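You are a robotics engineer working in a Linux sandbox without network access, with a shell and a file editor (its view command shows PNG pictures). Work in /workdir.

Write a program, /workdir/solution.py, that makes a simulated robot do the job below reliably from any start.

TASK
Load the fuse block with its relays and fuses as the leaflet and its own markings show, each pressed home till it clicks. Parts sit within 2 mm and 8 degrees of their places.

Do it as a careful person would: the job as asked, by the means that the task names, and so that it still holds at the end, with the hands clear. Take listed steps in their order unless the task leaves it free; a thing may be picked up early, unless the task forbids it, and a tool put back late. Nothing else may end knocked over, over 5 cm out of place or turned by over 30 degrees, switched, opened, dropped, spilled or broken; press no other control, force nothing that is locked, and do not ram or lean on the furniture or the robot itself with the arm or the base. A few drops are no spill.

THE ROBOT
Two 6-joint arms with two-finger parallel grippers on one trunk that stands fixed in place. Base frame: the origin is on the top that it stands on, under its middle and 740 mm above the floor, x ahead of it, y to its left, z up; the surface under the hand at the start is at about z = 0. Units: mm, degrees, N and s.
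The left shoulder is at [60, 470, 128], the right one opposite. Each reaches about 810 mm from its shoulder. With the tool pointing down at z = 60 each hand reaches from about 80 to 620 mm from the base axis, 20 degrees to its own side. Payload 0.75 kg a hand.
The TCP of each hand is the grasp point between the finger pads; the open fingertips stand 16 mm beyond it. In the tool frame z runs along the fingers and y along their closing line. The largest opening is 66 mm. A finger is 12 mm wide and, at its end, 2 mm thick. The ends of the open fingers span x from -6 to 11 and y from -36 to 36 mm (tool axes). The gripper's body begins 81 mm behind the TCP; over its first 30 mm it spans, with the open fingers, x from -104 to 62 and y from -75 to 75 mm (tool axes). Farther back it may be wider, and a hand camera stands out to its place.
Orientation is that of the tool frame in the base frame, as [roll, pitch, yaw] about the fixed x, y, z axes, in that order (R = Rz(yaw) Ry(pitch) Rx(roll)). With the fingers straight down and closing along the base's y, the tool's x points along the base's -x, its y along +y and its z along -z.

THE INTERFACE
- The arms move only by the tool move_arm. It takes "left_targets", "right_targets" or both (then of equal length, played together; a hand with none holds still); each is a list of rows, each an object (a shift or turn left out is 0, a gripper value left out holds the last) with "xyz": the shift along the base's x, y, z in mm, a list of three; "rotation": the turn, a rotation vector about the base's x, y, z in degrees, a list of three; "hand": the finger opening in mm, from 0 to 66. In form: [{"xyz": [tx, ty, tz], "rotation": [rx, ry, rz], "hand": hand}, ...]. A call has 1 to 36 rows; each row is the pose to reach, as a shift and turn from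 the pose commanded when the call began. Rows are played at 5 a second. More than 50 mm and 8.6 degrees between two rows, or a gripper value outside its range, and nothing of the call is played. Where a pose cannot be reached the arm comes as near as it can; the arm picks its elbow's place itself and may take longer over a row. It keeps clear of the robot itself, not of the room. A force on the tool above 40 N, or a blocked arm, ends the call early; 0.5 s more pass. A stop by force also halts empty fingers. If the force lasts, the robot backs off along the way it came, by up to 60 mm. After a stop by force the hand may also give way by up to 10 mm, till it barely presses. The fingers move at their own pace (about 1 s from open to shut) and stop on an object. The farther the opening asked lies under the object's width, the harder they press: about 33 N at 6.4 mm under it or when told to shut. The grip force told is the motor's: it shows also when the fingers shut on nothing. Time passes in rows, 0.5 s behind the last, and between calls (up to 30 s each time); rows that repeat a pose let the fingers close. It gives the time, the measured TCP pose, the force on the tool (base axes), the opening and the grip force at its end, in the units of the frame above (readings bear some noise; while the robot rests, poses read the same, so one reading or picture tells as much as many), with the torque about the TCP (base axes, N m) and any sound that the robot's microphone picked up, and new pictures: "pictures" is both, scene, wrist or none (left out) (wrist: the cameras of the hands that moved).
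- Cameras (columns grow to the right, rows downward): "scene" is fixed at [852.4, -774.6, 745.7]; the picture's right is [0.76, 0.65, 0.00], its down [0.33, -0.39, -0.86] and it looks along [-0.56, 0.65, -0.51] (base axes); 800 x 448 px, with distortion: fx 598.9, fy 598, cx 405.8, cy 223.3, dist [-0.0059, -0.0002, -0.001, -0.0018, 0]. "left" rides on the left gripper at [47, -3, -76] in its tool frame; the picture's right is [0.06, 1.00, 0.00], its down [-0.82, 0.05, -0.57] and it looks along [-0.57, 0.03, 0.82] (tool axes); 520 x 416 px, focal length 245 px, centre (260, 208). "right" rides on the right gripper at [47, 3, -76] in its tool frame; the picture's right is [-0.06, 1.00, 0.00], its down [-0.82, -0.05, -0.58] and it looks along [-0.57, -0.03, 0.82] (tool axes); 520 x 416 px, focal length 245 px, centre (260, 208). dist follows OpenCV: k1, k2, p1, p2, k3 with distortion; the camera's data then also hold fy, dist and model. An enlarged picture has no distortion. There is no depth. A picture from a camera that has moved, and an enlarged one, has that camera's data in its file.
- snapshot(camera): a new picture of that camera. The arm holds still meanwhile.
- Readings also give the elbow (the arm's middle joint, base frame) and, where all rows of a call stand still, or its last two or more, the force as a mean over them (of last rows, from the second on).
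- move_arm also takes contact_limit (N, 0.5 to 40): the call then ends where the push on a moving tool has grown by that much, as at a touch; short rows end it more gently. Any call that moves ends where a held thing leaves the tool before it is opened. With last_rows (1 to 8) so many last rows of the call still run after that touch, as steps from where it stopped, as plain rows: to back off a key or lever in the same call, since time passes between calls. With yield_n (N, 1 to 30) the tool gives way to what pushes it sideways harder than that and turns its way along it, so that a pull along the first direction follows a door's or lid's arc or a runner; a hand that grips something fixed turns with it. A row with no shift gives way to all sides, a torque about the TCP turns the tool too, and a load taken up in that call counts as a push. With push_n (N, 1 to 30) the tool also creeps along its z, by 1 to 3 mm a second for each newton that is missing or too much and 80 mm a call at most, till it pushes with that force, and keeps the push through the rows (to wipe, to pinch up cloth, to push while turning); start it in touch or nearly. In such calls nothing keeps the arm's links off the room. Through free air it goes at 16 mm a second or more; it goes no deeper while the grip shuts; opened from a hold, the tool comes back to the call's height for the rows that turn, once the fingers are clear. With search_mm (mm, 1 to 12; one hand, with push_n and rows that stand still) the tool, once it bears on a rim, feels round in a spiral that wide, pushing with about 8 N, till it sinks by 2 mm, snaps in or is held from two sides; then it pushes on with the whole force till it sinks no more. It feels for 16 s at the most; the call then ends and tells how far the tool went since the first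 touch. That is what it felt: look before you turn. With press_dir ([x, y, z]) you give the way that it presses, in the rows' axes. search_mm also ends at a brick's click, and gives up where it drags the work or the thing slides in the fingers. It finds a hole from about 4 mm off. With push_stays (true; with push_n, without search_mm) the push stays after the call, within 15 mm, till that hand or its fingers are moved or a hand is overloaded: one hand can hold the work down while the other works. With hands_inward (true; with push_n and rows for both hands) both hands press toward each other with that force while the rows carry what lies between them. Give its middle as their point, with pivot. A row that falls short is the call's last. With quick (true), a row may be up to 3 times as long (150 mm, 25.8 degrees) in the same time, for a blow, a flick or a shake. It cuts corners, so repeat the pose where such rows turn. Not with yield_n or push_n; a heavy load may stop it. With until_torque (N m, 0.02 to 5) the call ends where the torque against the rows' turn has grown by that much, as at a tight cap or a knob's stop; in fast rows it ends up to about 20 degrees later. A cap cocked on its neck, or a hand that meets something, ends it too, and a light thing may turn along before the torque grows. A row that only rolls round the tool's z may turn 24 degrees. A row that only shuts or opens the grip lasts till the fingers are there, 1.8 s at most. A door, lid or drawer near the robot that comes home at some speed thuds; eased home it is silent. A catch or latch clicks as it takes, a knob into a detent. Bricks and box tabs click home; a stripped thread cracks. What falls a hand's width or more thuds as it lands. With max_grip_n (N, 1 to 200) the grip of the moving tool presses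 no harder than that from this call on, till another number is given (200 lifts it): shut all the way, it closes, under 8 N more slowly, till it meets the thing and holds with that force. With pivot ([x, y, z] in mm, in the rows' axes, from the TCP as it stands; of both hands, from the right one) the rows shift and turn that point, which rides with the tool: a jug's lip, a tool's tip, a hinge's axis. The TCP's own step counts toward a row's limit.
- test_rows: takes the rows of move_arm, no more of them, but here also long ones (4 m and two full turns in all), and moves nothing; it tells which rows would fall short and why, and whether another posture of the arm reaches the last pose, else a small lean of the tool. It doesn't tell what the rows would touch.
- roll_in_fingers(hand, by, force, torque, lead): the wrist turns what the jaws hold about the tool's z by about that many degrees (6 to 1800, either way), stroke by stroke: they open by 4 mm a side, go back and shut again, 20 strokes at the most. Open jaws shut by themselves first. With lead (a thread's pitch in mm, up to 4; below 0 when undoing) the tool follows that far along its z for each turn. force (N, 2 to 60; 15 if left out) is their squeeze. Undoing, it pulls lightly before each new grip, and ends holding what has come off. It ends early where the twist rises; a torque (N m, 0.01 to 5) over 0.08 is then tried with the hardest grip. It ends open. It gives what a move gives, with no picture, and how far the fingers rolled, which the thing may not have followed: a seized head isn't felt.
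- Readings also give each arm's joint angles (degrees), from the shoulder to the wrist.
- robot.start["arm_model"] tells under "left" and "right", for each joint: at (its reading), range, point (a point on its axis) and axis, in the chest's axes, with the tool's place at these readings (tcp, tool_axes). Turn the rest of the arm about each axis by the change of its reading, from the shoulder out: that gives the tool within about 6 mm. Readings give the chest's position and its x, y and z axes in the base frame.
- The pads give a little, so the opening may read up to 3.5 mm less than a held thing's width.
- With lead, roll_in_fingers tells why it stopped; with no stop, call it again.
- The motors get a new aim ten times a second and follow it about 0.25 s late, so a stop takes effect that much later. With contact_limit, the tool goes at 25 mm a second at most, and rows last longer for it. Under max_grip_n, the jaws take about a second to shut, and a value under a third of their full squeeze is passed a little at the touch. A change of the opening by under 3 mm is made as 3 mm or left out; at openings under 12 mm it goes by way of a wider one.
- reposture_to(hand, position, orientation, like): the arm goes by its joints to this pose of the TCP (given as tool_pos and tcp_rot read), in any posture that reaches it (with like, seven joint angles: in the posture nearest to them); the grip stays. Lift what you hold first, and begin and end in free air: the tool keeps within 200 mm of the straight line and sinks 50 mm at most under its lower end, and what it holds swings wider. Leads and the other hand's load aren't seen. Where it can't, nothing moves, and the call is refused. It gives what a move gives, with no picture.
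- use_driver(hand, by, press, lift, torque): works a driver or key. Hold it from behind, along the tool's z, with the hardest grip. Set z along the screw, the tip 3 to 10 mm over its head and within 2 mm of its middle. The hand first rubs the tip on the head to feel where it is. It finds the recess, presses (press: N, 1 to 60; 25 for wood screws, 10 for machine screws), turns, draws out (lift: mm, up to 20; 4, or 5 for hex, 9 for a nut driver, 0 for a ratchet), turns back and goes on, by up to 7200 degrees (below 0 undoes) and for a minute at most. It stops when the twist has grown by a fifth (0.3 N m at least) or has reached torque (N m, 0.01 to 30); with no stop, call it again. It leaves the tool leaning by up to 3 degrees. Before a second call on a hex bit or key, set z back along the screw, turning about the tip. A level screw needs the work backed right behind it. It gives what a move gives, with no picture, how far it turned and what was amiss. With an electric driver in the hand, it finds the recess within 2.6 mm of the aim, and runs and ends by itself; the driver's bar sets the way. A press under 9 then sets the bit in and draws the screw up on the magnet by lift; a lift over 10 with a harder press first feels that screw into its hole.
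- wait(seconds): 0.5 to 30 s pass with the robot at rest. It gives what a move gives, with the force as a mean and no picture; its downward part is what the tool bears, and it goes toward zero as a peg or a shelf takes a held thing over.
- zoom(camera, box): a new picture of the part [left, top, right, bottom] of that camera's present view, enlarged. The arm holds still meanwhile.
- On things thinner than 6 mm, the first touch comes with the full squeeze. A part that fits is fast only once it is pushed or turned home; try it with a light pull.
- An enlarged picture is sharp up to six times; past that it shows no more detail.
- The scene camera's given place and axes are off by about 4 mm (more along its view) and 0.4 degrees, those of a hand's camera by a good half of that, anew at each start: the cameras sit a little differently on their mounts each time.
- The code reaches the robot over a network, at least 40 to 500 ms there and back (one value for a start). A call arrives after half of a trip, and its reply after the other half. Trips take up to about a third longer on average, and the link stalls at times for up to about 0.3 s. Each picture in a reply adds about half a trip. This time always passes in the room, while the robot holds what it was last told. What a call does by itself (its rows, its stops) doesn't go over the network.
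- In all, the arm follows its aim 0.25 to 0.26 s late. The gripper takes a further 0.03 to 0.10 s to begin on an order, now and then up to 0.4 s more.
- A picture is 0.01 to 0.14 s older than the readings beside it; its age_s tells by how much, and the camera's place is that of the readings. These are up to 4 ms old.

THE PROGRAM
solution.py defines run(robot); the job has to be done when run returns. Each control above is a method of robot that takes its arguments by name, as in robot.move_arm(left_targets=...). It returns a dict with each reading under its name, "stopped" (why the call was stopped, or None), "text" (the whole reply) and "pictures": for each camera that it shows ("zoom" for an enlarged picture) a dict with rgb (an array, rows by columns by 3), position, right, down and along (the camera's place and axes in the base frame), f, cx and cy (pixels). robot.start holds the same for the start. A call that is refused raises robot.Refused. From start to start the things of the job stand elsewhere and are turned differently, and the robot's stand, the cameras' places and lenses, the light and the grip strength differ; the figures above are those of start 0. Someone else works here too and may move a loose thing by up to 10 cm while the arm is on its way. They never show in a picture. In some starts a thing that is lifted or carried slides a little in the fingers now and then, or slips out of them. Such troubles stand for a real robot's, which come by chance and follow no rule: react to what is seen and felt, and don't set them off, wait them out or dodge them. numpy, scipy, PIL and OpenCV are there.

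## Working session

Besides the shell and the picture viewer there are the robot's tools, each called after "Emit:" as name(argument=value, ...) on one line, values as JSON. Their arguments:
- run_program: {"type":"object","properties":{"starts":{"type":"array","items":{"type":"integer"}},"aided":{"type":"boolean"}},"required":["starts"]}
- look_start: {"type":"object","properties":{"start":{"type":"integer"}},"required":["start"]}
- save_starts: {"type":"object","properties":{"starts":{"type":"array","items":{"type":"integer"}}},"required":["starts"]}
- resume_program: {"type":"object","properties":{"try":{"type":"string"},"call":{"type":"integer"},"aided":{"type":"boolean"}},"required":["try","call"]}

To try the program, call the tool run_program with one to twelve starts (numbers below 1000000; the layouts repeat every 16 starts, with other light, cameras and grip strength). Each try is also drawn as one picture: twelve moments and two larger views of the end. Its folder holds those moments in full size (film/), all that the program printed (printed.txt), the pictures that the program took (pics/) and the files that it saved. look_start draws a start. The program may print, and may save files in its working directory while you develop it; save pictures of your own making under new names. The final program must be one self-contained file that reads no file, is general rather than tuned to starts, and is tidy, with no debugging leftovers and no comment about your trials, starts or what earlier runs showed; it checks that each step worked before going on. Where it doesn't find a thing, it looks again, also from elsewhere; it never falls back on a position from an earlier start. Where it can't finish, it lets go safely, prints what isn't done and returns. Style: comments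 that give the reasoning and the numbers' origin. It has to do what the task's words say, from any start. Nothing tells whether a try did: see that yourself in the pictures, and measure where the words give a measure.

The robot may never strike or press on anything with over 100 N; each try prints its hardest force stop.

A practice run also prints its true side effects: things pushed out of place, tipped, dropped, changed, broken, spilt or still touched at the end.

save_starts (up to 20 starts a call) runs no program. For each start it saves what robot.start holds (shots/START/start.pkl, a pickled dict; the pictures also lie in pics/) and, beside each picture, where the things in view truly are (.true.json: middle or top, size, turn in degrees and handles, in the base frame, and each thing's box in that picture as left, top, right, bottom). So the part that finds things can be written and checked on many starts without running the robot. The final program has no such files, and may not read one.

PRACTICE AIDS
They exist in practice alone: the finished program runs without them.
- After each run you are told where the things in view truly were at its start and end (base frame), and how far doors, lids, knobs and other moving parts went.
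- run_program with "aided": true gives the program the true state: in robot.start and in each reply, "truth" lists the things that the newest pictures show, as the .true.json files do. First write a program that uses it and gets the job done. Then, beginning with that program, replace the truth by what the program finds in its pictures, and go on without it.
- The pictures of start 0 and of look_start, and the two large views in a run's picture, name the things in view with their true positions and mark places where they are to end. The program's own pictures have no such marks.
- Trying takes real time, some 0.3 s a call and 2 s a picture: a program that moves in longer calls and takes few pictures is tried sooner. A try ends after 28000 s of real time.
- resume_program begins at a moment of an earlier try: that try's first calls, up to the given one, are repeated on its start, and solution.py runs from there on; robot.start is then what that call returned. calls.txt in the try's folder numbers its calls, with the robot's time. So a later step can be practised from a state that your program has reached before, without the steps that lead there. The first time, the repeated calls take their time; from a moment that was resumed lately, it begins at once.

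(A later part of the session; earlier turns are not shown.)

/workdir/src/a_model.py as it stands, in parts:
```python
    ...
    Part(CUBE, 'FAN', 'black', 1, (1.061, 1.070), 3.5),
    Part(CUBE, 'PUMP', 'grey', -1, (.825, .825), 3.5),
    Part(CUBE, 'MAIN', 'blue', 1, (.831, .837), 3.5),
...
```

```bash
cd /workdir && cat src/b_vision.py
```

```text
# ----------------------------------------------------------------------- seeing

class View:
    """A picture.  T, where methods take it, leads from a thing's frame to the camera's."""

    def __init__(self, picture):
        self.rgb = picture['rgb']
        self.grey = cv2.cvtColor(self.rgb, cv2.COLOR_RGB2GRAY).astype('f4')
        self.f, self.centre = picture['f'], np.array([picture['cx'], picture['cy']])
        axes = np.array([picture['right'], picture['down'], picture['along']]).T
        self.given = pose(Rot.from_matrix(axes).as_matrix(), picture['position'])

    def project(self, T, points):
        X = apply(T, points)
        return X[..., :2] / np.maximum(X[..., 2:], 1) * self.f + self.centre

    def shows(self, T, points):
        q = self.project(T, points)
        return ((q > 1) & (q < np.array(self.grey.shape[::-1]) - 2)).all(-1) & (apply(T, points)[..., 2] > 10)

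    def plan(self, T, centre, half, k, image=None):
        """The level plane round centre as seen from straight above, k pixels to the mm."""
        q = self.project(T, plane(centre, half, k)).astype('f4')
        return cv2.remap(self.grey if image is None else image, q[..., 0], q[..., 1], cv2.INTER_LINEAR)

    def box(self, T, point, radius):
        """The zoom box that holds a ball round the point, enlarged six times at most."""
        size = np.array(self.grey.shape[::-1], float)
        half = size * np.clip(radius * self.f / max(apply(T, point)[2], 1) / size[1], 1 / 12, .5)
        middle = np.clip(self.project(T, point), half, size - half)
        return [int(round(x)) for x in (*(middle - half), *(middle + half))]


def plane(centre, half, k):
    u, v = np.meshgrid(*[np.arange(-round(h * k), round(h * k) + 1) / k for h in half])
    return np.dstack([u, v, 0 * u]) + centre


def blur(image, pixels):
    return cv2.GaussianBlur(image, (0, 0), pixels)


def lettering(labels, centre, half, k, scale=(1, 1)):
    """Draws words (text, u, v) on the grid of plane(): 1 on the ink, 0 beside it."""
    size, fine = [2 * round(h * k) + 1 for h in half], 5
    image = np.zeros((size[1] * fine, size[0] * fine), 'u1')
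    for text, u, v in labels:
        height, starts = WORDS[text]
        width = max(1, round(height / 5 * scale[1] * k * fine) - 1)
        for letter, start in zip(text, starts):
            for stroke in GLYPHS[letter].split(';'):
                P = np.array([p.split(',') for p in stroke.split()], float) * height / 20
                P = (P + [start, -height / 2]) * scale + [u - centre[0], v - centre[1]]
                P = (P * k + np.array(size) / 2) * fine - .5
                cv2.polylines(image, [np.round(P * 16).astype('i4')], False, 255, width, cv2.LINE_AA, 4)
    return cv2.resize(image.astype('f4') / 255, size, interpolation=cv2.INTER_AREA)


def best_match(image, pattern):
    """The highest correlation, and its place in pixels from the image's middle."""
    R = cv2.matchTemplate(image, pattern, cv2.TM_CCOEFF_NORMED)
    _, score, _, (x, y) = cv2.minMaxLoc(R)
    if x in (0, R.shape[1] - 1) or y in (0, R.shape[0] - 1):
        return 0., np.zeros(2)
    sides = np.array([[R[y, x - 1], R[y - 1, x]], [R[y, x + 1], R[y + 1, x]]])
    between = .5 * (sides[0] - sides[1]) / np.minimum(sides.sum(0) - 2 * score, -1e-9)
    return score, np.array([x, y]) + between - (np.array(R.shape[::-1]) - 1) / 2


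def light_strokes(view, T, centre, half, k):
    """A plan of what is white and narrower than 6 mm, as the deck's lettering is."""
    plan = view.plan(T, centre, half, 2 * k, view.rgb.min(2).astype('f4'))
    plan = cv2.morphologyEx(plan, cv2.MORPH_TOPHAT, np.ones((round(6 * k) * 2 + 1,) * 2))
    plan = np.minimum(plan, np.percentile(plan, 99.5))
    return blur(plan, 2.)[::2, ::2] + np.random.default_rng(0).normal(0, .5, plane(centre, half, k).shape[:2]).astype('f4')


DECK_MIDDLE, DECK_HALF = np.array([0, -18, DECK]), np.array([116, 52])  # the span of its lettering


def search_block(view, middle, reach):
    """Poses in the base frame at which the deck's lettering may lie, the likeliest first."""
    k = .5
    plan = light_strokes(view, inv(view.given), (*middle, DECK), (reach + 130,) * 2, k)
    pattern = blur(lettering(LABELS, DECK_MIDDLE, DECK_HALF, k), 1.)
    found = []
    for yaw in range(0, 360, 2):
        warp = cv2.getRotationMatrix2D(((plan.shape[0] - 1) / 2,) * 2, yaw, 1)
        score, at = best_match(cv2.warpAffine(plan, warp, plan.shape), pattern)
        found.append((score, yaw, shift(*middle, 0) @ turn('z', yaw) @ shift(*(at / k - DECK_MIDDLE[:2]), 0)))
    tops = [f for i, f in enumerate(found) if f[0] >= max(found[(i + j) % len(found)][0] for j in range(-5, 6))]
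    return [f[2] for f in sorted(tops, key=lambda f: -f[0])[:3]]


def rough_deck(view, T):
    """Slides all the lettering at once into place: an uncalibrated arm is up to 25 mm and 6 degrees off."""
    k, best = 1., (0, T)
    pattern = blur(lettering(LABELS, DECK_MIDDLE, DECK_HALF, k), 1.)
    eye = inv(T)[:3, 3]
    for rise in range(-16, 17, 8):
        for yaw in range(-6, 7, 2):
            trial = T @ shift(*eye) @ turn('z', yaw) @ shift(*(-eye + [0, 0, rise]))
            score, at = best_match(light_strokes(view, trial, DECK_MIDDLE, DECK_HALF + 36, k), pattern)
            if score > best[0]:
                best = (score, trial @ shift(*at / k, 0))
    return best[1]


@lru_cache(None)
def deck_marks(letters, k):
    """Every run of so many letters on the deck: its middle, half size and pattern."""
    marks = []
    for label in LABELS:
        text, u, v = label
        height, starts = WORDS[text]
        edges = (*starts, -starts[0])
        for a, b in zip(edges, edges[letters:]):
            if b - a > 4:  # a lone I could slide along itself
                centre = np.array([u + (a + b) / 2, v, DECK])
                half = np.round(np.array([(b - a) / 2 + .5, height / 2 + 1]) * k) / k
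                marks.append((centre, half, blur(lettering([label], centre, half, k), .3 * k)))
    return marks


def fit_points(view, T, points, pixels, noise, prior, spread):
    """Least squares for T.  What the points leave open stays as the prior has it,
    whose spread is that of the camera's own shift and turn."""
    for _ in range(6):
        X = apply(T, points)
        z = X[:, 2:]
        miss = (pixels - view.project(T, points)) * z / view.f
        D = np.stack([np.c_[z / z, 0 * z, -X[:, :1] / z], np.c_[0 * z, z / z, -X[:, 1:2] / z]], 1) @ T[:3, :3]
        J = np.concatenate([D, np.cross(points[:, None], D)], 2)
        weight = 1 / np.hypot(noise, np.linalg.norm(miss, axis=1) / 2)  # stray matches count less
        R = T[:3, :3]
        to_camera = np.block([[R, np.cross(np.eye(3), T[:3, 3]) @ R], [0 * R, R]])
        A = np.vstack([(J * weight[:, None, None]).reshape(-1, 6), to_camera / spread[:, None]])
        b = np.r_[(miss * weight[:, None]).ravel(), -to_twist(T @ inv(prior)) / spread]
        T = T @ from_twist(np.linalg.lstsq(A, b, rcond=None)[0])
    return T, np.linalg.norm(miss, axis=1)


def fit_deck(view, T, off_mm, off_degrees):
    """Refines T on the deck's letters.  Gives T and how many letters agree with it."""
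    prior, spread, k = T, np.array([off_mm] * 3 + [np.radians(off_degrees)] * 3), 4
    # Pairs of letters are told apart from 7 mm off; single ones still show when fingers hide the rest.
    for letters, reach, least in ((2, 7, .72), (2, 3, .72), (1, 1.5, .85), (1, 1, .85)):
        points, pixels = [], []
        for centre, half, pattern in deck_marks(letters, k):
            if view.shows(T, centre + [[-half[0], -half[1], 0], [half[0], half[1], 0]]).all():
                score, at = best_match(view.plan(T, centre, half + reach, k), pattern)
                if score > least:
                    points.append(centre)
                    pixels.append(view.project(T, centre + [*at / k, 0]))
        if not points:
            return prior, 0
        T, miss = fit_points(view, T, np.array(points), np.array(pixels), reach / 10, prior, spread)
    return T, int((miss < .25).sum())


@lru_cache(None)
def face(part, k):
    """The lettering on a part's top: its middle, half size and pattern."""
    height, starts = WORDS[part.text]
    centre = np.array([0, part.lift, 0])
    half = np.round((np.array([-starts[0], height / 2]) * part.scale + .8) * k) / k
    return centre, half, lettering([(part.text, 0, part.lift)], centre, half, k, part.scale)


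def inked(view, T, part, centre, half, k):
    """A plan of a part's top that keeps only strokes.  The fingers' shadows cross the lettering,
    and taken for ink they would put the blades 4 mm off."""
    plan = blur(view.plan(T, centre, np.add(half, 2), k), .1 * k)
    two_strokes = WORDS[part.text][0] * part.scale[1] * .4
    disc = cv2.getStructuringElement(cv2.MORPH_ELLIPSE, (round(two_strokes * k) | 1,) * 2)
    if part.ink > 0:
        ink = (plan - cv2.morphologyEx(plan, cv2.MORPH_OPEN, disc)) / 100
    else:
        ink = 1 - plan / (cv2.morphologyEx(plan, cv2.MORPH_CLOSE, disc) + 2)
    return ink[2 * k:-2 * k, 2 * k:-2 * k]


def spot_parts(view, T, middle, half):
    """The parts that stand in a tray round middle, as (score, part, pose)."""
    k, found = 3, []
    for part in PARTS:
        centre, size, pattern = face(part, k)
        level = np.array([*middle, part.kind.stored])
        R = cv2.matchTemplate(view.plan(T, level, half, k), part.ink * blur(pattern, .3 * k), cv2.TM_CCOEFF_NORMED)
        places = plane(level - centre, half - size, k)
        for y, x in np.argwhere((R > .7) & (R == cv2.dilate(R, np.ones((8 * k, 8 * k))))):
            found.append((float(R[y, x]), part, shift(*places[y, x])))
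    return found


def match_face(view, guesses, part, reach):
    """Slides the part's lettering round each guess at its T; gives (score, T), the best first."""
    k, found = 3, []
    centre, half, ink = face(part, k)
    for T in guesses:
        sight = inv(T)[:3, 3] / np.linalg.norm(T[:3, 3])
        for nearer in (0, -4, 4):
            trial = T @ shift(*sight * nearer)
            score, at = best_match(inked(view, trial, part, centre, half + reach, k), blur(ink, .4 * k))
            found.append((score, trial @ shift(*at / k, 0)))
    return sorted(found, key=lambda f: -f[0])


def fit_face(view, T, part, spread):
    """Refines a part's T on the lettering of its top.  spread is how far T may be off, in the
    part's axes.  Gives T and the share of the picture's contrast that the lettering explains."""
    k, prior, spread = 6, T, np.r_[spread[:3], np.radians(spread[3:])]
    centre, half, ink = face(part, k)
    X = plane(centre, half, k).reshape(-1, 3)
    for soft in (.7, .7, .5, .5, .4, .4) + (.25,) * 8:
        pattern = blur(ink, soft * k)
        image = blur(inked(view, T, part, centre, half, k), (soft - .08) * k)
        # Brightness and contrast are fitted 2.5 mm at a time.
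        mean, level = blur(pattern, 2.5 * k), blur(image, 2.5 * k)
        gain = (blur(pattern * image, 2.5 * k) - mean * level) / (blur(pattern ** 2, 2.5 * k) - mean ** 2 + 1e-4)
        gain = np.maximum(gain, .02)
        miss = (level + gain * (pattern - mean) - image).ravel()
        slope = np.stack([(g * gain).ravel() for g in np.gradient(pattern, 1 / k)[::-1]], 1)
        ray = X - inv(T)[:3, 3]
        slope = np.c_[slope, -(slope * ray[:, :2]).sum(1) / ray[:, 2]]
        J = np.c_[slope, np.cross(X, slope)]
        noise = 25 * miss.var() + 1e-7  # about 25 neighbouring samples err alike
        T = T @ from_twist(np.linalg.solve(J.T @ J / noise + np.diag(spread ** -2.),
                                           J.T @ miss / noise - to_twist(inv(prior) @ T) / spread ** 2))
    return T, 1 - miss.var() / ((image - level).var() + 1e-7)


def read_face(view, guesses, part, reach, spread):
    """The part's T and share, from the best of the guesses."""
    best = (guesses[0], 0)
    for score, T in match_face(view, guesses, part, reach)[:3]:
        if score > .4 and best[1] < .85:
            best = max(best, fit_face(view, T, part, spread), key=lambda fit: fit[1])
    return best
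```

```bash
cd /workdir && cat src/c_arm.py
```

```text
# ---------------------------------------------------------------------- the arms

JOINTS = [0, 1, 3, 4, 5, 6]  # the third of the seven readings is no joint
TIP = 16  # the fingertips stand so far beyond the TCP
STRETCH = 594  # wrist to shoulder: 606 is a straight elbow, where nothing can be steered
# Friction and weight stop each joint short of its aim: by about the first row when it has been
# turning back, by the second when forward.  Each move improves these figures.
LAGS = np.radians([[-.2, -2.4, -.85, -.2, -.2, -.15], [.2, 0, 0, .2, .2, .15]])


class Arm:
    """One arm, steered by its true pose, which it learns from its pictures of the block."""

    def __init__(self, robot, side):
        self.robot, self.side = robot, side
        start = robot.start
        model = start['arm_model'][side]
        chest = pose(Rot.from_matrix(np.array(start['chest axes']).T).as_matrix(), start['chest position'])
        self.zero = np.radians(model['at'])[JOINTS]
        self.limits = np.radians(model['range'])[JOINTS]
        self.points = apply(chest, np.array(model['point'])[JOINTS])
        self.axes = np.array(model['axis'])[JOINTS] @ chest[:3, :3].T
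        self.axes /= np.linalg.norm(self.axes, axis=1)[:, None]
        self.home = chest @ pose(Rot.from_matrix(np.array(model['tool_axes']).T).as_matrix(), model['tcp'])
        self.wrist = apply(inv(self.home), self.points[4])
        self.block = np.eye(4)  # the block's pose in the base frame, once it is found
        self.sightings, self.weights = [], None
        self.clicked = False  # whether a click was heard since this was last cleared
        self.read(start)
        self.aim = None  # the joint angles last commanded
        self.halted = False  # whether the last call was stopped or fell short
        self.lags, self.sense = LAGS.copy(), np.ones(6, int)
        self.mount = inv(self.forward(self.q)[0]) @ View(start['pictures'][side]).given
        self.anchor()

    def forward(self, q):
        """The tool's pose at these joint angles, and its Jacobian."""
        T, points, axes = inv(self.block), [], []
        for point, axis, angle in zip(self.points, self.axes, q - self.zero):
            points.append(apply(T, point))
            axes.append(T[:3, :3] @ axis)
            R = cv2.Rodrigues(axis * angle)[0]
            T = T @ pose(R, point - R @ point)
        T = T @ self.home
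        return T, np.vstack([np.cross(axes, T[:3, 3] - np.array(points)).T, np.transpose(axes)])

    def inverse(self, goal, q):
        q, weight = np.array(q, float), np.array([1, 1, 1, 200, 200, 200])  # the hand is 200 long
        for _ in range(60):
            T, J = self.forward(q)
            miss = np.r_[goal[:3, 3] - T[:3, 3], to_twist(goal @ inv(T))[3:]] * weight
            if abs(miss).max() < 1e-3:
                break
            J = J * weight[:, None]
            step = np.linalg.solve(J.T @ J + np.eye(6), J.T @ miss)
            q = np.clip(q + step * min(1, .3 / (abs(step).max() + 1e-12)), *self.limits.T)
        return q

    def read(self, reply):
        key = self.side + '_'
        T = pose(Rot.from_euler('xyz', reply[key + 'tcp_rot'], degrees=True).as_matrix(), reply[key + 'tool_pos'])
        self.q = self.inverse(inv(self.block) @ T, np.radians(reply[key + 'joint angles'])[JOINTS])
        self.gap = reply[key + 'finger_gap']
        self.force = self.block[:3, :3].T @ reply[key + 'ft_force']
        self.clicked |= any(line.startswith('heard') and ('snap' in line or 'click' in line)
                            for line in reply['text'].split('\n'))

    # The true joint angles differ from those read by fixed offsets (1 degree near the shoulder, up
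    # to 5 in the wrist), by a part that changes with the posture, and by the 10 mm or so that the
    # scene camera misplaced the block.  A Gaussian process over the sightings holds all three.

    def shift_effect(self, q):
        return np.linalg.solve(self.forward(q)[1], np.diag([8, 8, 2, 0, 0, 0])[:, :3])

    @staticmethod
    def covariance(qa, effect_a, qb, effect_b):
        near = np.exp(-((qa[:, None] - qb) ** 2).sum(2) / (2 * .45 ** 2))
        fixed = np.diag(np.radians([1, 1, 1.3, 2.5, 2, 3]) ** 2)
        return np.kron(1 + .1 * near, fixed) + effect_a @ effect_b.T

    def learn(self, camera):
        """Takes in where the camera truly is now.  The newest sighting is matched exactly."""
        offset = self.inverse(camera @ inv(self.mount), self.q) - self.q
        self.sightings = self.sightings[-39:] + [(self.q, self.shift_effect(self.q), offset)]
        qs, effects, offsets = map(np.array, zip(*self.sightings))
        effects = effects.reshape(-1, 3)
        noise = np.full(offsets.size, np.radians(.3) ** 2)
        noise[-6:] = 1e-9
        self.weights = qs, effects, np.linalg.solve(self.covariance(qs, effects, qs, effects) + np.diag(noise), offsets.ravel())

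    def offset(self, q):
        if self.weights is None:
            return np.zeros(6)
        qs, effects, weights = self.weights
        return self.covariance(q[None], self.shift_effect(q), qs, effects) @ weights

    def tool(self):
        return self.forward(self.q + self.offset(self.q))[0]

    def camera(self):
        return self.tool() @ self.mount

    def joints(self, T, near):
        """The readings at which the tool truly has the pose T."""
        true = q = self.inverse(T, near)
        for _ in range(3):
            q = true - self.offset(q)
        return q

    def shoulder(self):
        return apply(inv(self.block), self.points[1])

    def stretch(self, T):
        return np.linalg.norm(apply(T, self.wrist) - self.shoulder())

    def within_reach(self, T):
        """T, drawn level toward the shoulder as far as the arm's length asks."""
        way = apply(T, self.wrist) - self.shoulder()
        level = np.hypot(*way[:2])
        over = max(0, level - np.sqrt(max(STRETCH ** 2 - way[2] ** 2, 0)))
        return shift(*(-way[:2] * over / level), 0) @ T

    def down(self, tilt):
        """Fingers down and closing along v, the camera on the shoulder's side; the tilt leans
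        the hand toward the shoulder, which lengthens the reach."""
        return turn('z', 0 if self.shoulder()[0] > 0 else 180) @ turn('x', 180) @ turn('y', -tilt)

    def anchor(self):
        """Aims where the tool is.  Rows count from the last aim, which a push or a stop leaves
        up to 35 mm from the tool without telling where; only reposture_to takes a pose outright."""
        T, like = self.block @ self.forward(self.q)[0], np.insert(np.degrees(self.q), 2, 0)
        self.aim = self.q.copy()
        try:
            self.read(self.robot.reposture_to(hand=self.side, position=T[:3, 3].tolist(), like=like.tolist(),
                                              orientation=Rot.from_matrix(T[:3, :3]).as_euler('xyz', degrees=True).tolist()))
        except self.robot.Refused:
            log('  anchor refused', sys.exc_info()[1])  #D
            pass  # at the edge of its reach the robot has put its aim near the tool by itself

    def rows(self, path):
        origin = self.block @ self.forward(self.aim)[0]
        return [{'xyz': (T[:3, 3] - origin[:3, 3]).tolist(),
                 'rotation': np.degrees(to_twist(T @ inv(origin))[3:]).tolist()} for T in path]

    def play(self, aims, hand=None, **options):
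        """Sends joint aims as rows, split so as to stay under the limits of 50 mm, 8.6 degrees and 36 rows."""
        path = [self.block @ self.forward(self.aim)[0]]
        for q in aims:
            path += between(path[-1], self.block @ self.forward(q)[0], 48, 8.4)
        for first in range(1, len(path), 36):
            rows = self.rows(path[first:first + 36])
            if hand is not None:
                rows[0]['hand'] = float(hand)
            reply = self.robot.move_arm(**{self.side + '_targets': rows}, **options)
            self.read(reply)
            remark(self, reply)  #D
            self.halted = bool(reply['stopped']) or 'out of reach' in reply['text']
            if self.halted:
                return self.anchor()
            self.aim = self.inverse(inv(self.block) @ path[first:first + 36][-1], self.q)

    def leverage(self, q):
        """The shoulder's lag grows with the level distance of the wrist, which is 470 mm for LAGS."""
        level = np.hypot(*(apply(self.forward(q)[0], self.wrist) - self.shoulder())[:2])
        return np.array([1, level / 470, 1, 1, 1, 1])

    def lead(self, q):
        return self.lags[self.sense, range(6)] * self.leverage(q)

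    def move(self, *poses, step=30, **options):
        """Goes straight through the poses, step mm to a row.  Ends within 1 to 3 mm of the last."""
        aims, q, here = [], self.q, self.tool()
        for T in map(self.within_reach, poses):
            turned = np.zeros(6)  # how far each joint has gone in its present sense
            for i, on_the_way in enumerate(between(here, T, step, 6)):
                goal = self.joints(on_the_way, q)
                self.sense = np.where(abs(goal - q) > 3e-4, goal > q, self.sense)
                turned = np.where(turned * (goal - q) > 0, turned, 0) + goal - q
                if i == 0:
                    aims.append(q + self.lead(q))  # takes up the lags first, or the path would bend
                aims.append(goal + self.lead(goal))
                q = goal
            here = T
        self.play(aims + aims[-1:], **options)
        miss = (self.tool() - here)[:3, 3]  #D
        keep(kind='move', miss=miss, lags=self.lags.copy(), side=self.side, step=step, halted=self.halted)  #D
        if np.linalg.norm(miss) > 5: log('  move miss', miss, np.degrees(q - self.q), self.sense)  #D
        if not self.halted:
            # More than half a degree at once comes from touching something, not from friction.
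            short = np.clip(q - self.q, -.009, .009) * (abs(turned) > .003)
            self.lags[self.sense, range(6)] += .5 * short / self.leverage(q)
            self.lags = np.clip(self.lags, LAGS - .008 - .6 * abs(LAGS), LAGS + .008 + .6 * abs(LAGS))

    def can_reach(self, *poses):
        """Whether the arm gets through these poses without stretching out or meeting the robot's body."""
        if any(self.stretch(T) > STRETCH - 10 for T in poses):
            return False
        path = [self.block @ self.forward(self.joints(T, self.q))[0] for T in poses]
        reply = self.robot.test_rows(**{self.side + '_targets': self.rows(path)})
        log('  test', reply['text'][:300].replace('\n', ' '))  #D
        return 'short by' not in reply['text']

    def fingers(self, opening):
        self.play([self.aim] * 3, hand=opening)

    def seek(self):
        """Goes down, feels for the hole within 3 mm and pushes in."""
        self.play([self.aim], push_n=20, search_mm=3, press_dir=[0, 0, -1])
        if not self.halted:
            self.anchor()

    def press_home(self):
        """Pushes straight down till it clicks; a fit takes up to 25 N.  Without yielding,
        the soft joints would add a third as much sideways, which jams the blades."""
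        for newtons in (12, 22, 27, 30, 30):
            self.play([self.aim] * 10, push_n=newtons, yield_n=1, press_dir=[0, 0, -1])
            log('  press', newtons, self.force, self.tool()[:3, 3])  #D
            if self.clicked or self.halted:
                break
        if not self.halted:
            self.anchor()

    def look(self, point=None, radius=None):
        """A picture from the hand's camera; with a point, enlarged round it."""
        if point is None:
            return View(self.robot.snapshot(camera=self.side)['pictures'][self.side])
        box = View(self.robot.start['pictures'][self.side]).box(inv(self.camera()), point, radius)
        return View(self.robot.zoom(camera=self.side, box=box)['pictures']['zoom'])
```

```bash
cd /workdir && cat src/d_job.py src/z_debug.py build.py
```

```text
# ----------------------------------------------------------------------- the job

CLEAR = 88  # blades and fingertips travel at this height, 15 over the seated relays
TRAY_TOP = 18.5
GOOD_FACE = .75  # the right word explains over 0.85 of the contrast


class Trouble(Exception):
    """A step did not work out; the text says which."""


def grip_pose(arm, kind, tilt):
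    """The tool's pose in the frame of a part that it holds: as deep as the tray allows,
    the fingers crossing the part's axis half way down the grip."""
    lean = np.radians(tilt)
    depth = kind.stored - TRAY_TOP - 4.5 - 6 * np.sin(lean)  # a tilted fingertip's corner hangs lower
    return shift(0, 0, -depth / 2) @ arm.down(tilt) @ shift(0, 0, depth / 2 / np.cos(lean) - TIP)


def at_height(T, z):
    return shift(0, 0, z - T[2, 3]) @ T


class Job:
    def __init__(self, robot):
        self.robot = robot
        self.arms = [Arm(robot, 'left'), Arm(robot, 'right')]
        self.working = None  # the one arm that is out over the bench
        self.stock = []  # (part, pose) of the parts that are still to be taken
        self.done = set()

    # ---- getting about

    def park(self, arm):
        """Beside its own shoulder and above all that stands on the bench, 200 mm at the most."""
        side = np.sign(arm.points[1][1])
        here = arm.tool()
        rest = inv(arm.block) @ shift(260, 370 * side, 260)
        arm.move(at_height(here, 260), pose(here[:3, :3], rest[:3, 3]))

    def use(self, arm):
        """Only one arm works at a time, so that they cannot meet."""
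        if self.working not in (None, arm):
            self.park(self.working)
        self.working = arm
        if arm.weights is None:
            self.calibrate(arm)

    def rise(self, arm, height):
        for _ in range(4):
            if arm.tool()[2, 3] > height - 6:
                return
            arm.move(at_height(arm.tool(), height))
        raise Trouble(f'the {arm.side} hand is caught')

    def travel(self, arm, T, hanging=TIP, **options):
        """Goes to T over everything; hanging is how far the load or the fingertips reach under the TCP."""
        height = CLEAR + hanging
        self.rise(arm, height)
        here = arm.tool()
        arm.move(at_height(here, max(here[2, 3], height)), at_height(T, max(T[2, 3], height)), **options)

    def viewpoint(self, arm, point, distance, least_tilt=0):
        """A pose from which the point shows in the picture's upper third, which the fingers leave free."""
        sight = arm.mount[:3, :3] @ [0, -.45, .89] * distance + arm.mount[:3, 3]
        for tilt in range(least_tilt, 50, 5):
            T = shift(*point) @ arm.down(tilt) @ shift(*-sight)
            if arm.stretch(T) < STRETCH - 10:
                break
        return T

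    # ---- finding things

    def find_block(self):
        """The block's pose in the base frame, from the scene camera or else from the hands'."""
        scene = View(self.robot.start['pictures']['scene'])
        middle = (250, 0)  # of the bench that both arms reach

        def enlarged(point, radius):
            box = scene.box(inv(scene.given), point, radius)
            return View(self.robot.zoom(camera='scene', box=box)['pictures']['zoom'])

        def confirmed(view, guess):
            T, letters = fit_deck(view, rough_deck(view, inv(view.given) @ guess), 10, 1)
            log('confirm', letters)  #D
            return at_height(upright(view.given @ T), 0) if letters >= 12 else None

        for guess in search_block(enlarged((*middle, DECK), 260), middle, 280):
            block = confirmed(enlarged(apply(guess, DECK_MIDDLE), 130), guess)
            if block is not None:
                return block
        for arm in self.arms:
            side = np.sign(arm.points[1][1])
            for x, y in ((250, 200), (170, 100), (300, 100)):
                arm.move(shift(x, y * side, 250) @ turn('z', 90 * side) @ turn('x', 180), hand=66)
                view = arm.look()
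                for guess in search_block(view, middle, 280):
                    block = confirmed(view, guess)
                    if block is not None:
                        self.park(arm)
                        return block
            self.park(arm)
        raise Trouble('the fuse block was not found')

    def see_block(self, arm, rough=False):
        """Corrects the arm's idea of its pose by a picture of the deck."""
        view, T = arm.look(), inv(arm.camera())
        if rough:
            T, letters = fit_deck(view, rough_deck(view, T), 15, 4)
        else:
            T, letters = fit_deck(view, T, 3, .7)
        if letters < (10 if rough else 2):
            log('  no deck', letters)  #D
            return False
        old = arm.tool()  #D
        arm.learn(inv(T))
        log('  deck', letters, (arm.tool() - old)[:3, 3], np.degrees(to_twist(arm.tool() @ inv(old))[3:]))  #D
        return True

    def calibrate(self, arm):
        """Two good views of the deck, from two postures."""
        side, good = np.sign(arm.shoulder()[0]), 0
        for u, v, distance in ((50, -15, 210), (80, -15, 170), (20, -30, 200), (60, -45, 190), (90, 0, 220), (0, 0, 180)):
            self.travel(arm, self.viewpoint(arm, (side * u, v, DECK), distance), hanging=TIP + 25, hand=66)
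            good += self.see_block(arm, rough=True)
            if good == 2:
                return
        raise Trouble(f'the {arm.side} camera could not read the block')

    def survey(self, arm, side):
        """Reads the parts in the tray off that end of the block.  A tray is 104 by 200 mm."""
        self.use(arm)
        middle = np.array([250 * side, -5])
        self.travel(arm, self.viewpoint(arm, (*middle, 38), 175), hand=66)
        found = []
        for v in (-55, 55):
            view = arm.look((*(middle + [0, v]), 38), 70)
            found += spot_parts(view, inv(arm.camera()), middle + [0, v], (70, 75))
        self.stock = [(part, T) for part, T in self.stock if T[0, 3] * side < 0]
        for score, part, T in sorted(found, key=lambda f: -f[0]):
            if all(np.hypot(*(T - other)[:2, 3]) > 22 for _, other in self.stock):  # pockets are 40 apart
                self.stock.append((part, T))
                log('stock', name(part), round(score, 2), T[:3, 3])  #D

    def measure(self, arm, part, T, reach, lean=1.):
        """A standing part's pose, from a close picture of where it should be; None if it isn't there."""
        view, camera = arm.look(T[:3, 3], 16 + reach), arm.camera()
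        seen, share = read_face(view, [inv(camera) @ T], part, reach, (8, 8, 8, lean, lean, 5))
        log('  part', round(share, 2), (camera @ seen)[:3, 3], np.degrees(to_twist(camera @ seen)[3:]))  #D
        keep(kind='face', part=name(part), view=view, seen=seen, camera=camera, share=share)  #D
        return camera @ seen if share > GOOD_FACE else None

    def measure_held(self, arm, part, hold):
        """The held part's pose in the tool's frame.  The pads leave it free only to slide
        between them and to turn about their closing line."""
        view = arm.look(apply(arm.tool() @ hold, (0, 0, 0)), 24)
        square = pose((turn('z', 0 if hold[1, 1] < 0 else 180) @ turn('x', 180))[:3, :3], hold[:3, 3])
        square = square @ turn('y', np.degrees(to_twist(inv(square) @ hold)[4]))
        for swings, reach in (((0,), 5), (range(-48, 49, 6), 12)):
            guesses = [inv(arm.mount) @ shift(0, 0, 8) @ turn('y', s) @ shift(0, 0, -8) @ square for s in swings]
            seen, share = read_face(view, guesses, part, reach, (6, 3, 6, .4, 8, .4))
            if share > .85:
                break
        d = to_twist(inv(hold) @ arm.mount @ seen)  #D
        log('  held', round(share, 2), d[:3], np.degrees(d[3:]), 'SLID' * bool(abs(d[[0, 2]]).max() > 2 or abs(d[4]) > .05))  #D
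        keep(kind='held', part=name(part), view=view, hold=hold, new=arm.mount @ seen, mount=arm.mount, share=share)  #D
        if share < GOOD_FACE:
            raise Trouble('its top no longer shows between the fingers')
        return arm.mount @ seen

    # ---- one part

    def options(self, socket, source):
        """The arms and tilts that are long enough for both the part and its socket, the most upright first."""
        kind = socket.part.kind
        ends = (shift(0, 0, 30) @ source, source, shift(socket.u, socket.v, kind.mouth + kind.size[2] + 12))
        found = []
        for arm in self.arms:
            foreign = arm.shoulder()[0] * source[0, 3] < 0
            for tilt in (*range(-20, 0, 5), *range(0, 52, 2)):
                poses = [T @ grip_pose(arm, kind, tilt) for T in ends]
                # Within 160 mm of its own foot, the hand would meet it.
                clear = np.hypot(*(apply(poses[1], (0, 0, -100)) - arm.shoulder())[:2]) > 155
                if clear and all(arm.stretch(T) < STRETCH - 10 for T in poses):
                    found.append((abs(tilt) + 8 * foreign, arm, tilt, poses))
        return [option[1:] for option in sorted(found, key=lambda option: option[0])]

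    def plan(self, socket, source):
        for arm, tilt, (above, at, over_socket) in self.options(socket, source):
            if arm.can_reach(at_height(above, 150), at, at_height(above, 100), over_socket):
                return arm, tilt
        raise Trouble('no arm reaches both it and its socket')

    def holding(self, arm, kind):
        return abs(arm.gap - (kind.size[1] - 1)) < 3  # the pads give by about 1 mm

    def pick(self, arm, part, source, tilt):
        """Takes the part out of its pocket; gives its pose in the tool's frame."""
        kind, grip = part.kind, grip_pose(arm, part.kind, tilt)
        self.travel(arm, shift(0, 0, 60) @ source @ grip, hand=kind.size[1] + 20)  # 10 mm clear on each side
        arm.move(shift(0, 0, 35) @ source @ grip, step=15)
        for attempt in range(8):
            seen = self.measure(arm, part, source, 12 if attempt == 0 else 5)
            if seen is None:
                raise Trouble('it is not where it was seen')
            source = upright(seen)
            miss = (arm.tool() - source @ grip)[:3, 3]
            log('  grip miss', miss)  #D
            if (abs(miss) < (2.2, 1.8, 2.2)).all():
                break
            # The fingertips pass the top only when they are well in line.
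            height = 0 if np.hypot(*miss[:2]) < (2.5 if miss[2] > 12 else 5) and miss[2] < 28 else 24
            arm.move(shift(0, 0, height) @ source @ grip, step=6)
        else:
            raise Trouble('the fingers could not be brought round it')
        hold = inv(arm.tool()) @ source
        arm.fingers(0)
        if not self.holding(arm, kind):
            raise Trouble('the fingers did not close on it')
        arm.move(shift(0, 0, 20) @ arm.tool(), step=8)
        return hold

    def align(self, arm, socket, hold):
        """Brings the blades 4 mm over their slots, whose chamfers catch 1 mm to each side."""
        part = socket.part
        length = part.kind.size[2]
        entry = shift(socket.u, socket.v, part.kind.mouth + length)
        for attempt in range(8):
            if not self.holding(arm, part.kind):
                raise Trouble('it slipped out of the fingers')
            self.see_block(arm)
            hold = self.measure_held(arm, part, hold)
            miss = apply(inv(entry) @ arm.tool() @ hold, (0, 0, -length)) + [0, 0, length]
            log('  hover', miss, np.degrees(to_twist(arm.tool() @ hold)[3:]))  #D
            if np.hypot(*miss[:2]) < .8 + .15 * attempt and miss[2] < 7:
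                break
            arm.move(shift(0, 0, 4 if miss[2] < 25 and np.hypot(*miss[:2]) < 5 else 18) @ entry @ inv(hold), step=8)
        return hold

    def insert(self, arm, socket, hold):
        """Starts the held part in its socket and pushes; tells whether it clicked."""
        part, kind = socket.part, socket.part.kind
        over = shift(socket.u, socket.v, CLEAR + kind.size[2]) @ inv(hold)
        self.travel(arm, over, hanging=over[2, 3] - CLEAR)
        arm.clicked = False
        for _ in range(4):
            hold = self.align(arm, socket, hold)
            arm.seek()
            if arm.clicked:
                return
            self.see_block(arm)
            hold = self.measure_held(arm, part, hold)
            tips = apply(arm.tool() @ hold, (0, 0, -kind.size[2])) - (socket.u, socket.v, kind.mouth)
            log('  no click, tips', tips)  #D
            if tips[2] < -2.5 and np.hypot(*tips[:2]) < 3:
                return arm.press_home()
            arm.move(shift(0, 0, 6 - tips[2]) @ arm.tool(), step=8)
        raise Trouble('its blades did not find the slots')

    def proud(self, arm, socket):
        """How far the part stands above its seat, by the camera; None if it isn't in the socket."""
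        seat = shift(socket.u, socket.v, socket.part.kind.seated)
        self.see_block(arm)
        seen = self.measure(arm, socket.part, seat, 7, lean=2.)
        if seen is None or np.hypot(*(seen - seat)[:2, 3]) > 4:
            return None
        return (seen - seat)[2, 3]

    def press_top(self, arm, socket, tilt):
        """Presses a started part home with the shut fingertips, which cannot jam it sideways."""
        top = shift(socket.u, socket.v, socket.part.kind.seated) @ arm.down(tilt) @ shift(-4 * min(tilt / 10, 1), 0, -TIP)
        arm.move(shift(0, 0, 30) @ top)
        arm.fingers(0)
        for height in (14, 9):
            arm.move(shift(0, 0, height) @ top, step=8)
            self.see_block(arm)
        arm.press_home()
        arm.move(shift(0, 0, 22) @ arm.tool(), step=8)
        arm.fingers(socket.part.kind.size[1] + 15)

    def load(self, socket):
        part, kind = socket.part, socket.part.kind
        index = next((i for i, (p, _) in enumerate(self.stock) if p == part), None)
        if index is None:
            raise Trouble('it was not found')
        source = self.stock.pop(index)[1]
        arm, tilt = self.plan(socket, source)
        log('==', name(part), arm.side, tilt)  #D
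        self.use(arm)
        hold = self.pick(arm, part, source, tilt)
        self.insert(arm, socket, hold)
        # The aim stays put while the fingers open: 5 N are enough to draw a fuse out again.
        arm.fingers(kind.size[1] + 15)
        arm.move(shift(0, 0, 22) @ arm.tool(), step=8)
        for presses_left in (3, 2, 1, 0):
            proud = self.proud(arm, socket)
            log('  result', name(part), 'clicked', arm.clicked, 'proud', proud)  #D
            if proud is None:
                raise Trouble('it does not stand in its socket')
            if arm.clicked and proud < 2.3:
                return
            if presses_left:
                arm.clicked = False
                self.press_top(arm, socket, tilt)
        raise Trouble('it would not click home')

    # ---- all of it

    def run(self):
        for arm in self.arms:
            self.park(arm)
        block = self.find_block()
        keep(kind='block', block=block)  #D
        for arm in self.arms:
            arm.block = block
        for arm in sorted(self.arms, key=lambda arm: -arm.shoulder()[0]):
            self.survey(arm, np.sign(arm.shoulder()[0]))
        for kind in STEPS:
            def order(socket):
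                """One arm's sockets together, its farthest first: the camera then hangs over empty ones."""
                source = next((T for p, T in self.stock if p == socket.part), None)
                arm = self.arms[0] if source is None else self.options(socket, source)[0][0]
                return arm is not self.working, socket.u * np.sign(arm.shoulder()[0])
            for socket in sorted((s for s in SOCKETS if s.part.kind == kind), key=order):
                try:
                    self.load(socket)
                    self.done.add(socket)
                except Trouble as trouble:
                    print(f'{name(socket.part)}: {trouble}')
                    debug_trouble(self)  #D
        self.park(self.working)


def run(robot):
    robot = Recorder(robot)  #D
    try:  #D
        Job(robot).run()
    finally:  #D
        robot.save()  #D


import pickle, time, sys
np.set_printoptions(precision=2, suppress=True, linewidth=200)
LOG = []; LINES = []
def log(*a):
    LINES.append(f'{Recorder.calls:4d} ' + ' '.join(str(round(float(x), 2)) if isinstance(x, (float, np.floating)) else str(x) for x in a))
def keep(**k):
    if 'view' in k:
        v = k.pop('view'); k['pic'] = dict(jpg=cv2.imencode('.png', v.rgb)[1], f=v.f, cx=v.centre[0], cy=v.centre[1])
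    k['call'] = Recorder.calls; LOG.append(k)
def remark(arm, reply):
    note = [l for l in reply['text'].split('\n') if not l.startswith(('left_', 'right_', 'chest', 't:', 'stopped', 'stops so far')) and 'joints allow' not in l]
    if note or reply['stopped']: log('  !', (reply['stopped'] or '').replace('; the commanded pose is now the measured one', ' [reset]'), note, arm.force, arm.gap)
def debug_trouble(job):
    log('TROUBLE', sys.exc_info()[1]); arm = job.working
    job.robot.snapshot(camera='scene'); arm.look()
    if arm.gap < 32 and arm.gap > 3: arm.fingers(arm.gap + 12)
    arm.move(at_height(arm.tool(), 140))
class Recorder:
    calls = 0
    def __init__(s, r): s.r = r; s.start = r.start; s.Refused = r.Refused; s.t0 = time.time(); LOG.append(dict(kind='start', r=r.start))
    def __getattr__(s, n):
        def call(**k):
            r = getattr(s.r, n)(**k); Recorder.calls += 1
            LOG.append(dict(kind=n, args=k, call=Recorder.calls, r={a: b for a, b in r.items() if a != 'pictures'})); return r
        return call
    def save(s):
        pickle.dump(LOG, open('log.pkl', 'wb')); open('log.txt', 'w').write('\n'.join(LINES) + '\n')
import sys,glob,re
src=''.join(open(f).read() for f in sorted(glob.glob('src/[a-y]_*.py')))
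if 'final' in sys.argv:
    src=''.join(l for l in src.splitlines(True) if not l.rstrip().endswith('#D'))
    src=src.replace("def run(robot):\n        Job","def run(robot):\n    Job")
else: src+=open('src/z_debug.py').read()
for extra in sys.argv[1:]:
    if extra.endswith('.py'): src+=open(extra).read()
compile(src,'solution.py','exec'); open('solution.py','w').write(src); print(len(src.splitlines()),'lines')
```

```bash
cd /workdir && sed -i "s/(.825, .825), 3.5/(.829, .815), 3.5/" src/a_model.py && python build.py && ls runs | tail -20
```

```text
993 lines
003_start14
004_start14
005_start4
005_start5
006_start2
007_start0
007_start7
008_start4
009_start4
009_start7
010_start4
011_start4
012_start4
013_start0
013_start10
013_start2
013_start5
013_start7
013_start8
014_start7
```

Emit:
run_program(starts=[0,5])

```text
start 0: the program ran to its end; ended at 779 s after 519 calls; force stops 0; side effects: none; picture: runs/015_start0/film.png
truly, at the start (base frame, mm): black cube relay middle [127.0, -294.0, 22.0], turned 89.0 degrees; grey cube relay middle [77.0, -292.0, 22.0], turned 89.0 degrees; blue cube relay middle [128.0, -240.0, 22.0], turned 89.0 degrees; brown cube relay middle [78.0, -238.0, 22.0], turned 89.0 degrees; white micro relay middle [178.0, -241.0, 22.0], turned 89.0 degrees; green micro relay middle [227.0, -296.0, 22.0], turned 89.0 degrees; black micro relay middle [177.0, -295.0, 22.0], turned 89.0 degrees; red maxi fuse middle [124.0, 207.0, 20.0], turned 89.0 degrees; orange maxi fuse middle [84.0, 208.0, 20.0], turned 89.0 degrees; yellow maxi fuse middle [125.0, 261.0, 20.0], turned 89.0 degrees; blue maxi fuse middle [85.0, 262.0, 20.0], turned 89.0 degrees; pink cartridge fuse middle [204.0, 205.0, 24.0], turned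 89.0 degrees; green cartridge fuse middle [164.0, 206.0, 24.0], turned 89.0 degrees; blue cartridge fuse middle [244.0, 204.0, 24.0], turned 89.0 degrees; red cartridge fuse middle [165.0, 260.0, 24.0], turned 89.0 degrees; yellow cartridge fuse middle [245.0, 258.0, 24.0], turned 89.0 degrees
truly, at the end (base frame, mm): black cube relay middle [102.0, -109.0, 55.0], turned 88.0 degrees; grey cube relay middle [77.0, -292.0, 22.0], turned 89.0 degrees; blue cube relay middle [105.0, 15.0, 55.0], turned 89.0 degrees; brown cube relay middle [107.0, 78.0, 55.0], turned 89.0 degrees; white micro relay middle [153.0, -113.0, 55.0], turned 88.0 degrees; green micro relay middle [154.0, -65.0, 55.0], turned 88.0 degrees; black micro relay middle [156.0, -17.0, 55.0], turned 89.0 degrees; red maxi fuse middle [157.0, 33.0, 53.0], turned 89.0 degrees; orange maxi fuse middle [158.0, 81.0, 53.0], turned 89.0 degrees; yellow maxi fuse middle [206.0, 80.0, 53.0], turned 89.0 degrees; blue maxi fuse middle [205.0, 31.0, 53.0], turned 89.0 degrees; pink cartridge fuse middle [204.0, -2.0, 48.0], turned 88.0 degrees; green cartridge fuse middle [202.0, -98.0, 48.0], turned 89.0 degrees; blue cartridge fuse middle [202.0, -75.0, 48.0], turned 89.0 degrees; red cartridge fuse middle [203.0, -50.0, 48.0], turned 88.0 degrees; yellow cartridge fuse middle [203.0, -26.0, 48.0], turned 88.0 degrees
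grey cube relay PUMP: it was not found

start 5: the program ran to its end; ended at 748 s after 531 calls; force stops 0; side effects: none; picture: runs/015_start5/film.png
truly, at the start (base frame, mm): black cube relay middle [379.0, 118.0, 22.0], turned -97.0 degrees; grey cube relay middle [428.0, 112.0, 22.0], turned -97.0 degrees; blue cube relay middle [372.0, 64.0, 22.0], turned -97.0 degrees; brown cube relay middle [422.0, 58.0, 22.0], turned -97.0 degrees; white micro relay middle [323.0, 70.0, 22.0], turned -97.0 degrees; green micro relay middle [279.0, 129.0, 22.0], turned -97.0 degrees; black micro relay middle [329.0, 124.0, 22.0], turned -97.0 degrees; red maxi fuse middle [336.0, -380.0, 20.0], turned -97.0 degrees; orange maxi fuse middle [375.0, -385.0, 20.0], turned -97.0 degrees; yellow maxi fuse middle [329.0, -434.0, 20.0], turned -97.0 degrees; blue maxi fuse middle [369.0, -439.0, 20.0], turned -97.0 degrees; pink cartridge fuse middle [256.0, -371.0, 24.0], turned -97.0 degrees; green cartridge fuse middle [296.0, -376.0, 24.0], turned -97.0 degrees; blue cartridge fuse middle [216.0, -367.0, 24.0], turned -97.0 degrees; red cartridge fuse middle [290.0, -429.0, 24.0], turned -97.0 degrees; yellow cartridge fuse middle [210.0, -420.0, 24.0], turned -97.0 degrees
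truly, at the end (base frame, mm): black cube relay middle [386.0, -68.0, 55.0], turned -96.0 degrees; grey cube relay middle [379.0, -130.0, 55.0], turned -97.0 degrees; blue cube relay middle [372.0, 64.0, 22.0], turned -97.0 degrees; brown cube relay middle [422.0, 58.0, 22.0], turned -97.0 degrees; white micro relay middle [336.0, -59.0, 55.0], turned -97.0 degrees; green micro relay middle [330.0, -107.0, 55.0], turned -97.0 degrees; black micro relay middle [324.0, -155.0, 55.0], turned -96.0 degrees; red maxi fuse middle [319.0, -204.0, 53.0], turned -97.0 degrees; orange maxi fuse middle [313.0, -252.0, 53.0], turned -97.0 degrees; yellow maxi fuse middle [266.0, -246.0, 53.0], turned -97.0 degrees; blue maxi fuse middle [271.0, -199.0, 53.0], turned -97.0 degrees; pink cartridge fuse middle [275.0, -165.0, 48.0], turned -97.0 degrees; green cartridge fuse middle [286.0, -70.0, 48.0], turned -97.0 degrees; blue cartridge fuse middle [283.0, -94.0, 48.0], turned -97.0 degrees; red cartridge fuse middle [281.0, -117.0, 48.0], turned -97.0 degrees; yellow cartridge fuse middle [278.0, -141.0, 48.0], turned -97.0 degrees
blue cube relay MAIN: no arm reaches both it and its socket
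brown cube relay START: no arm reaches both it and its socket
```

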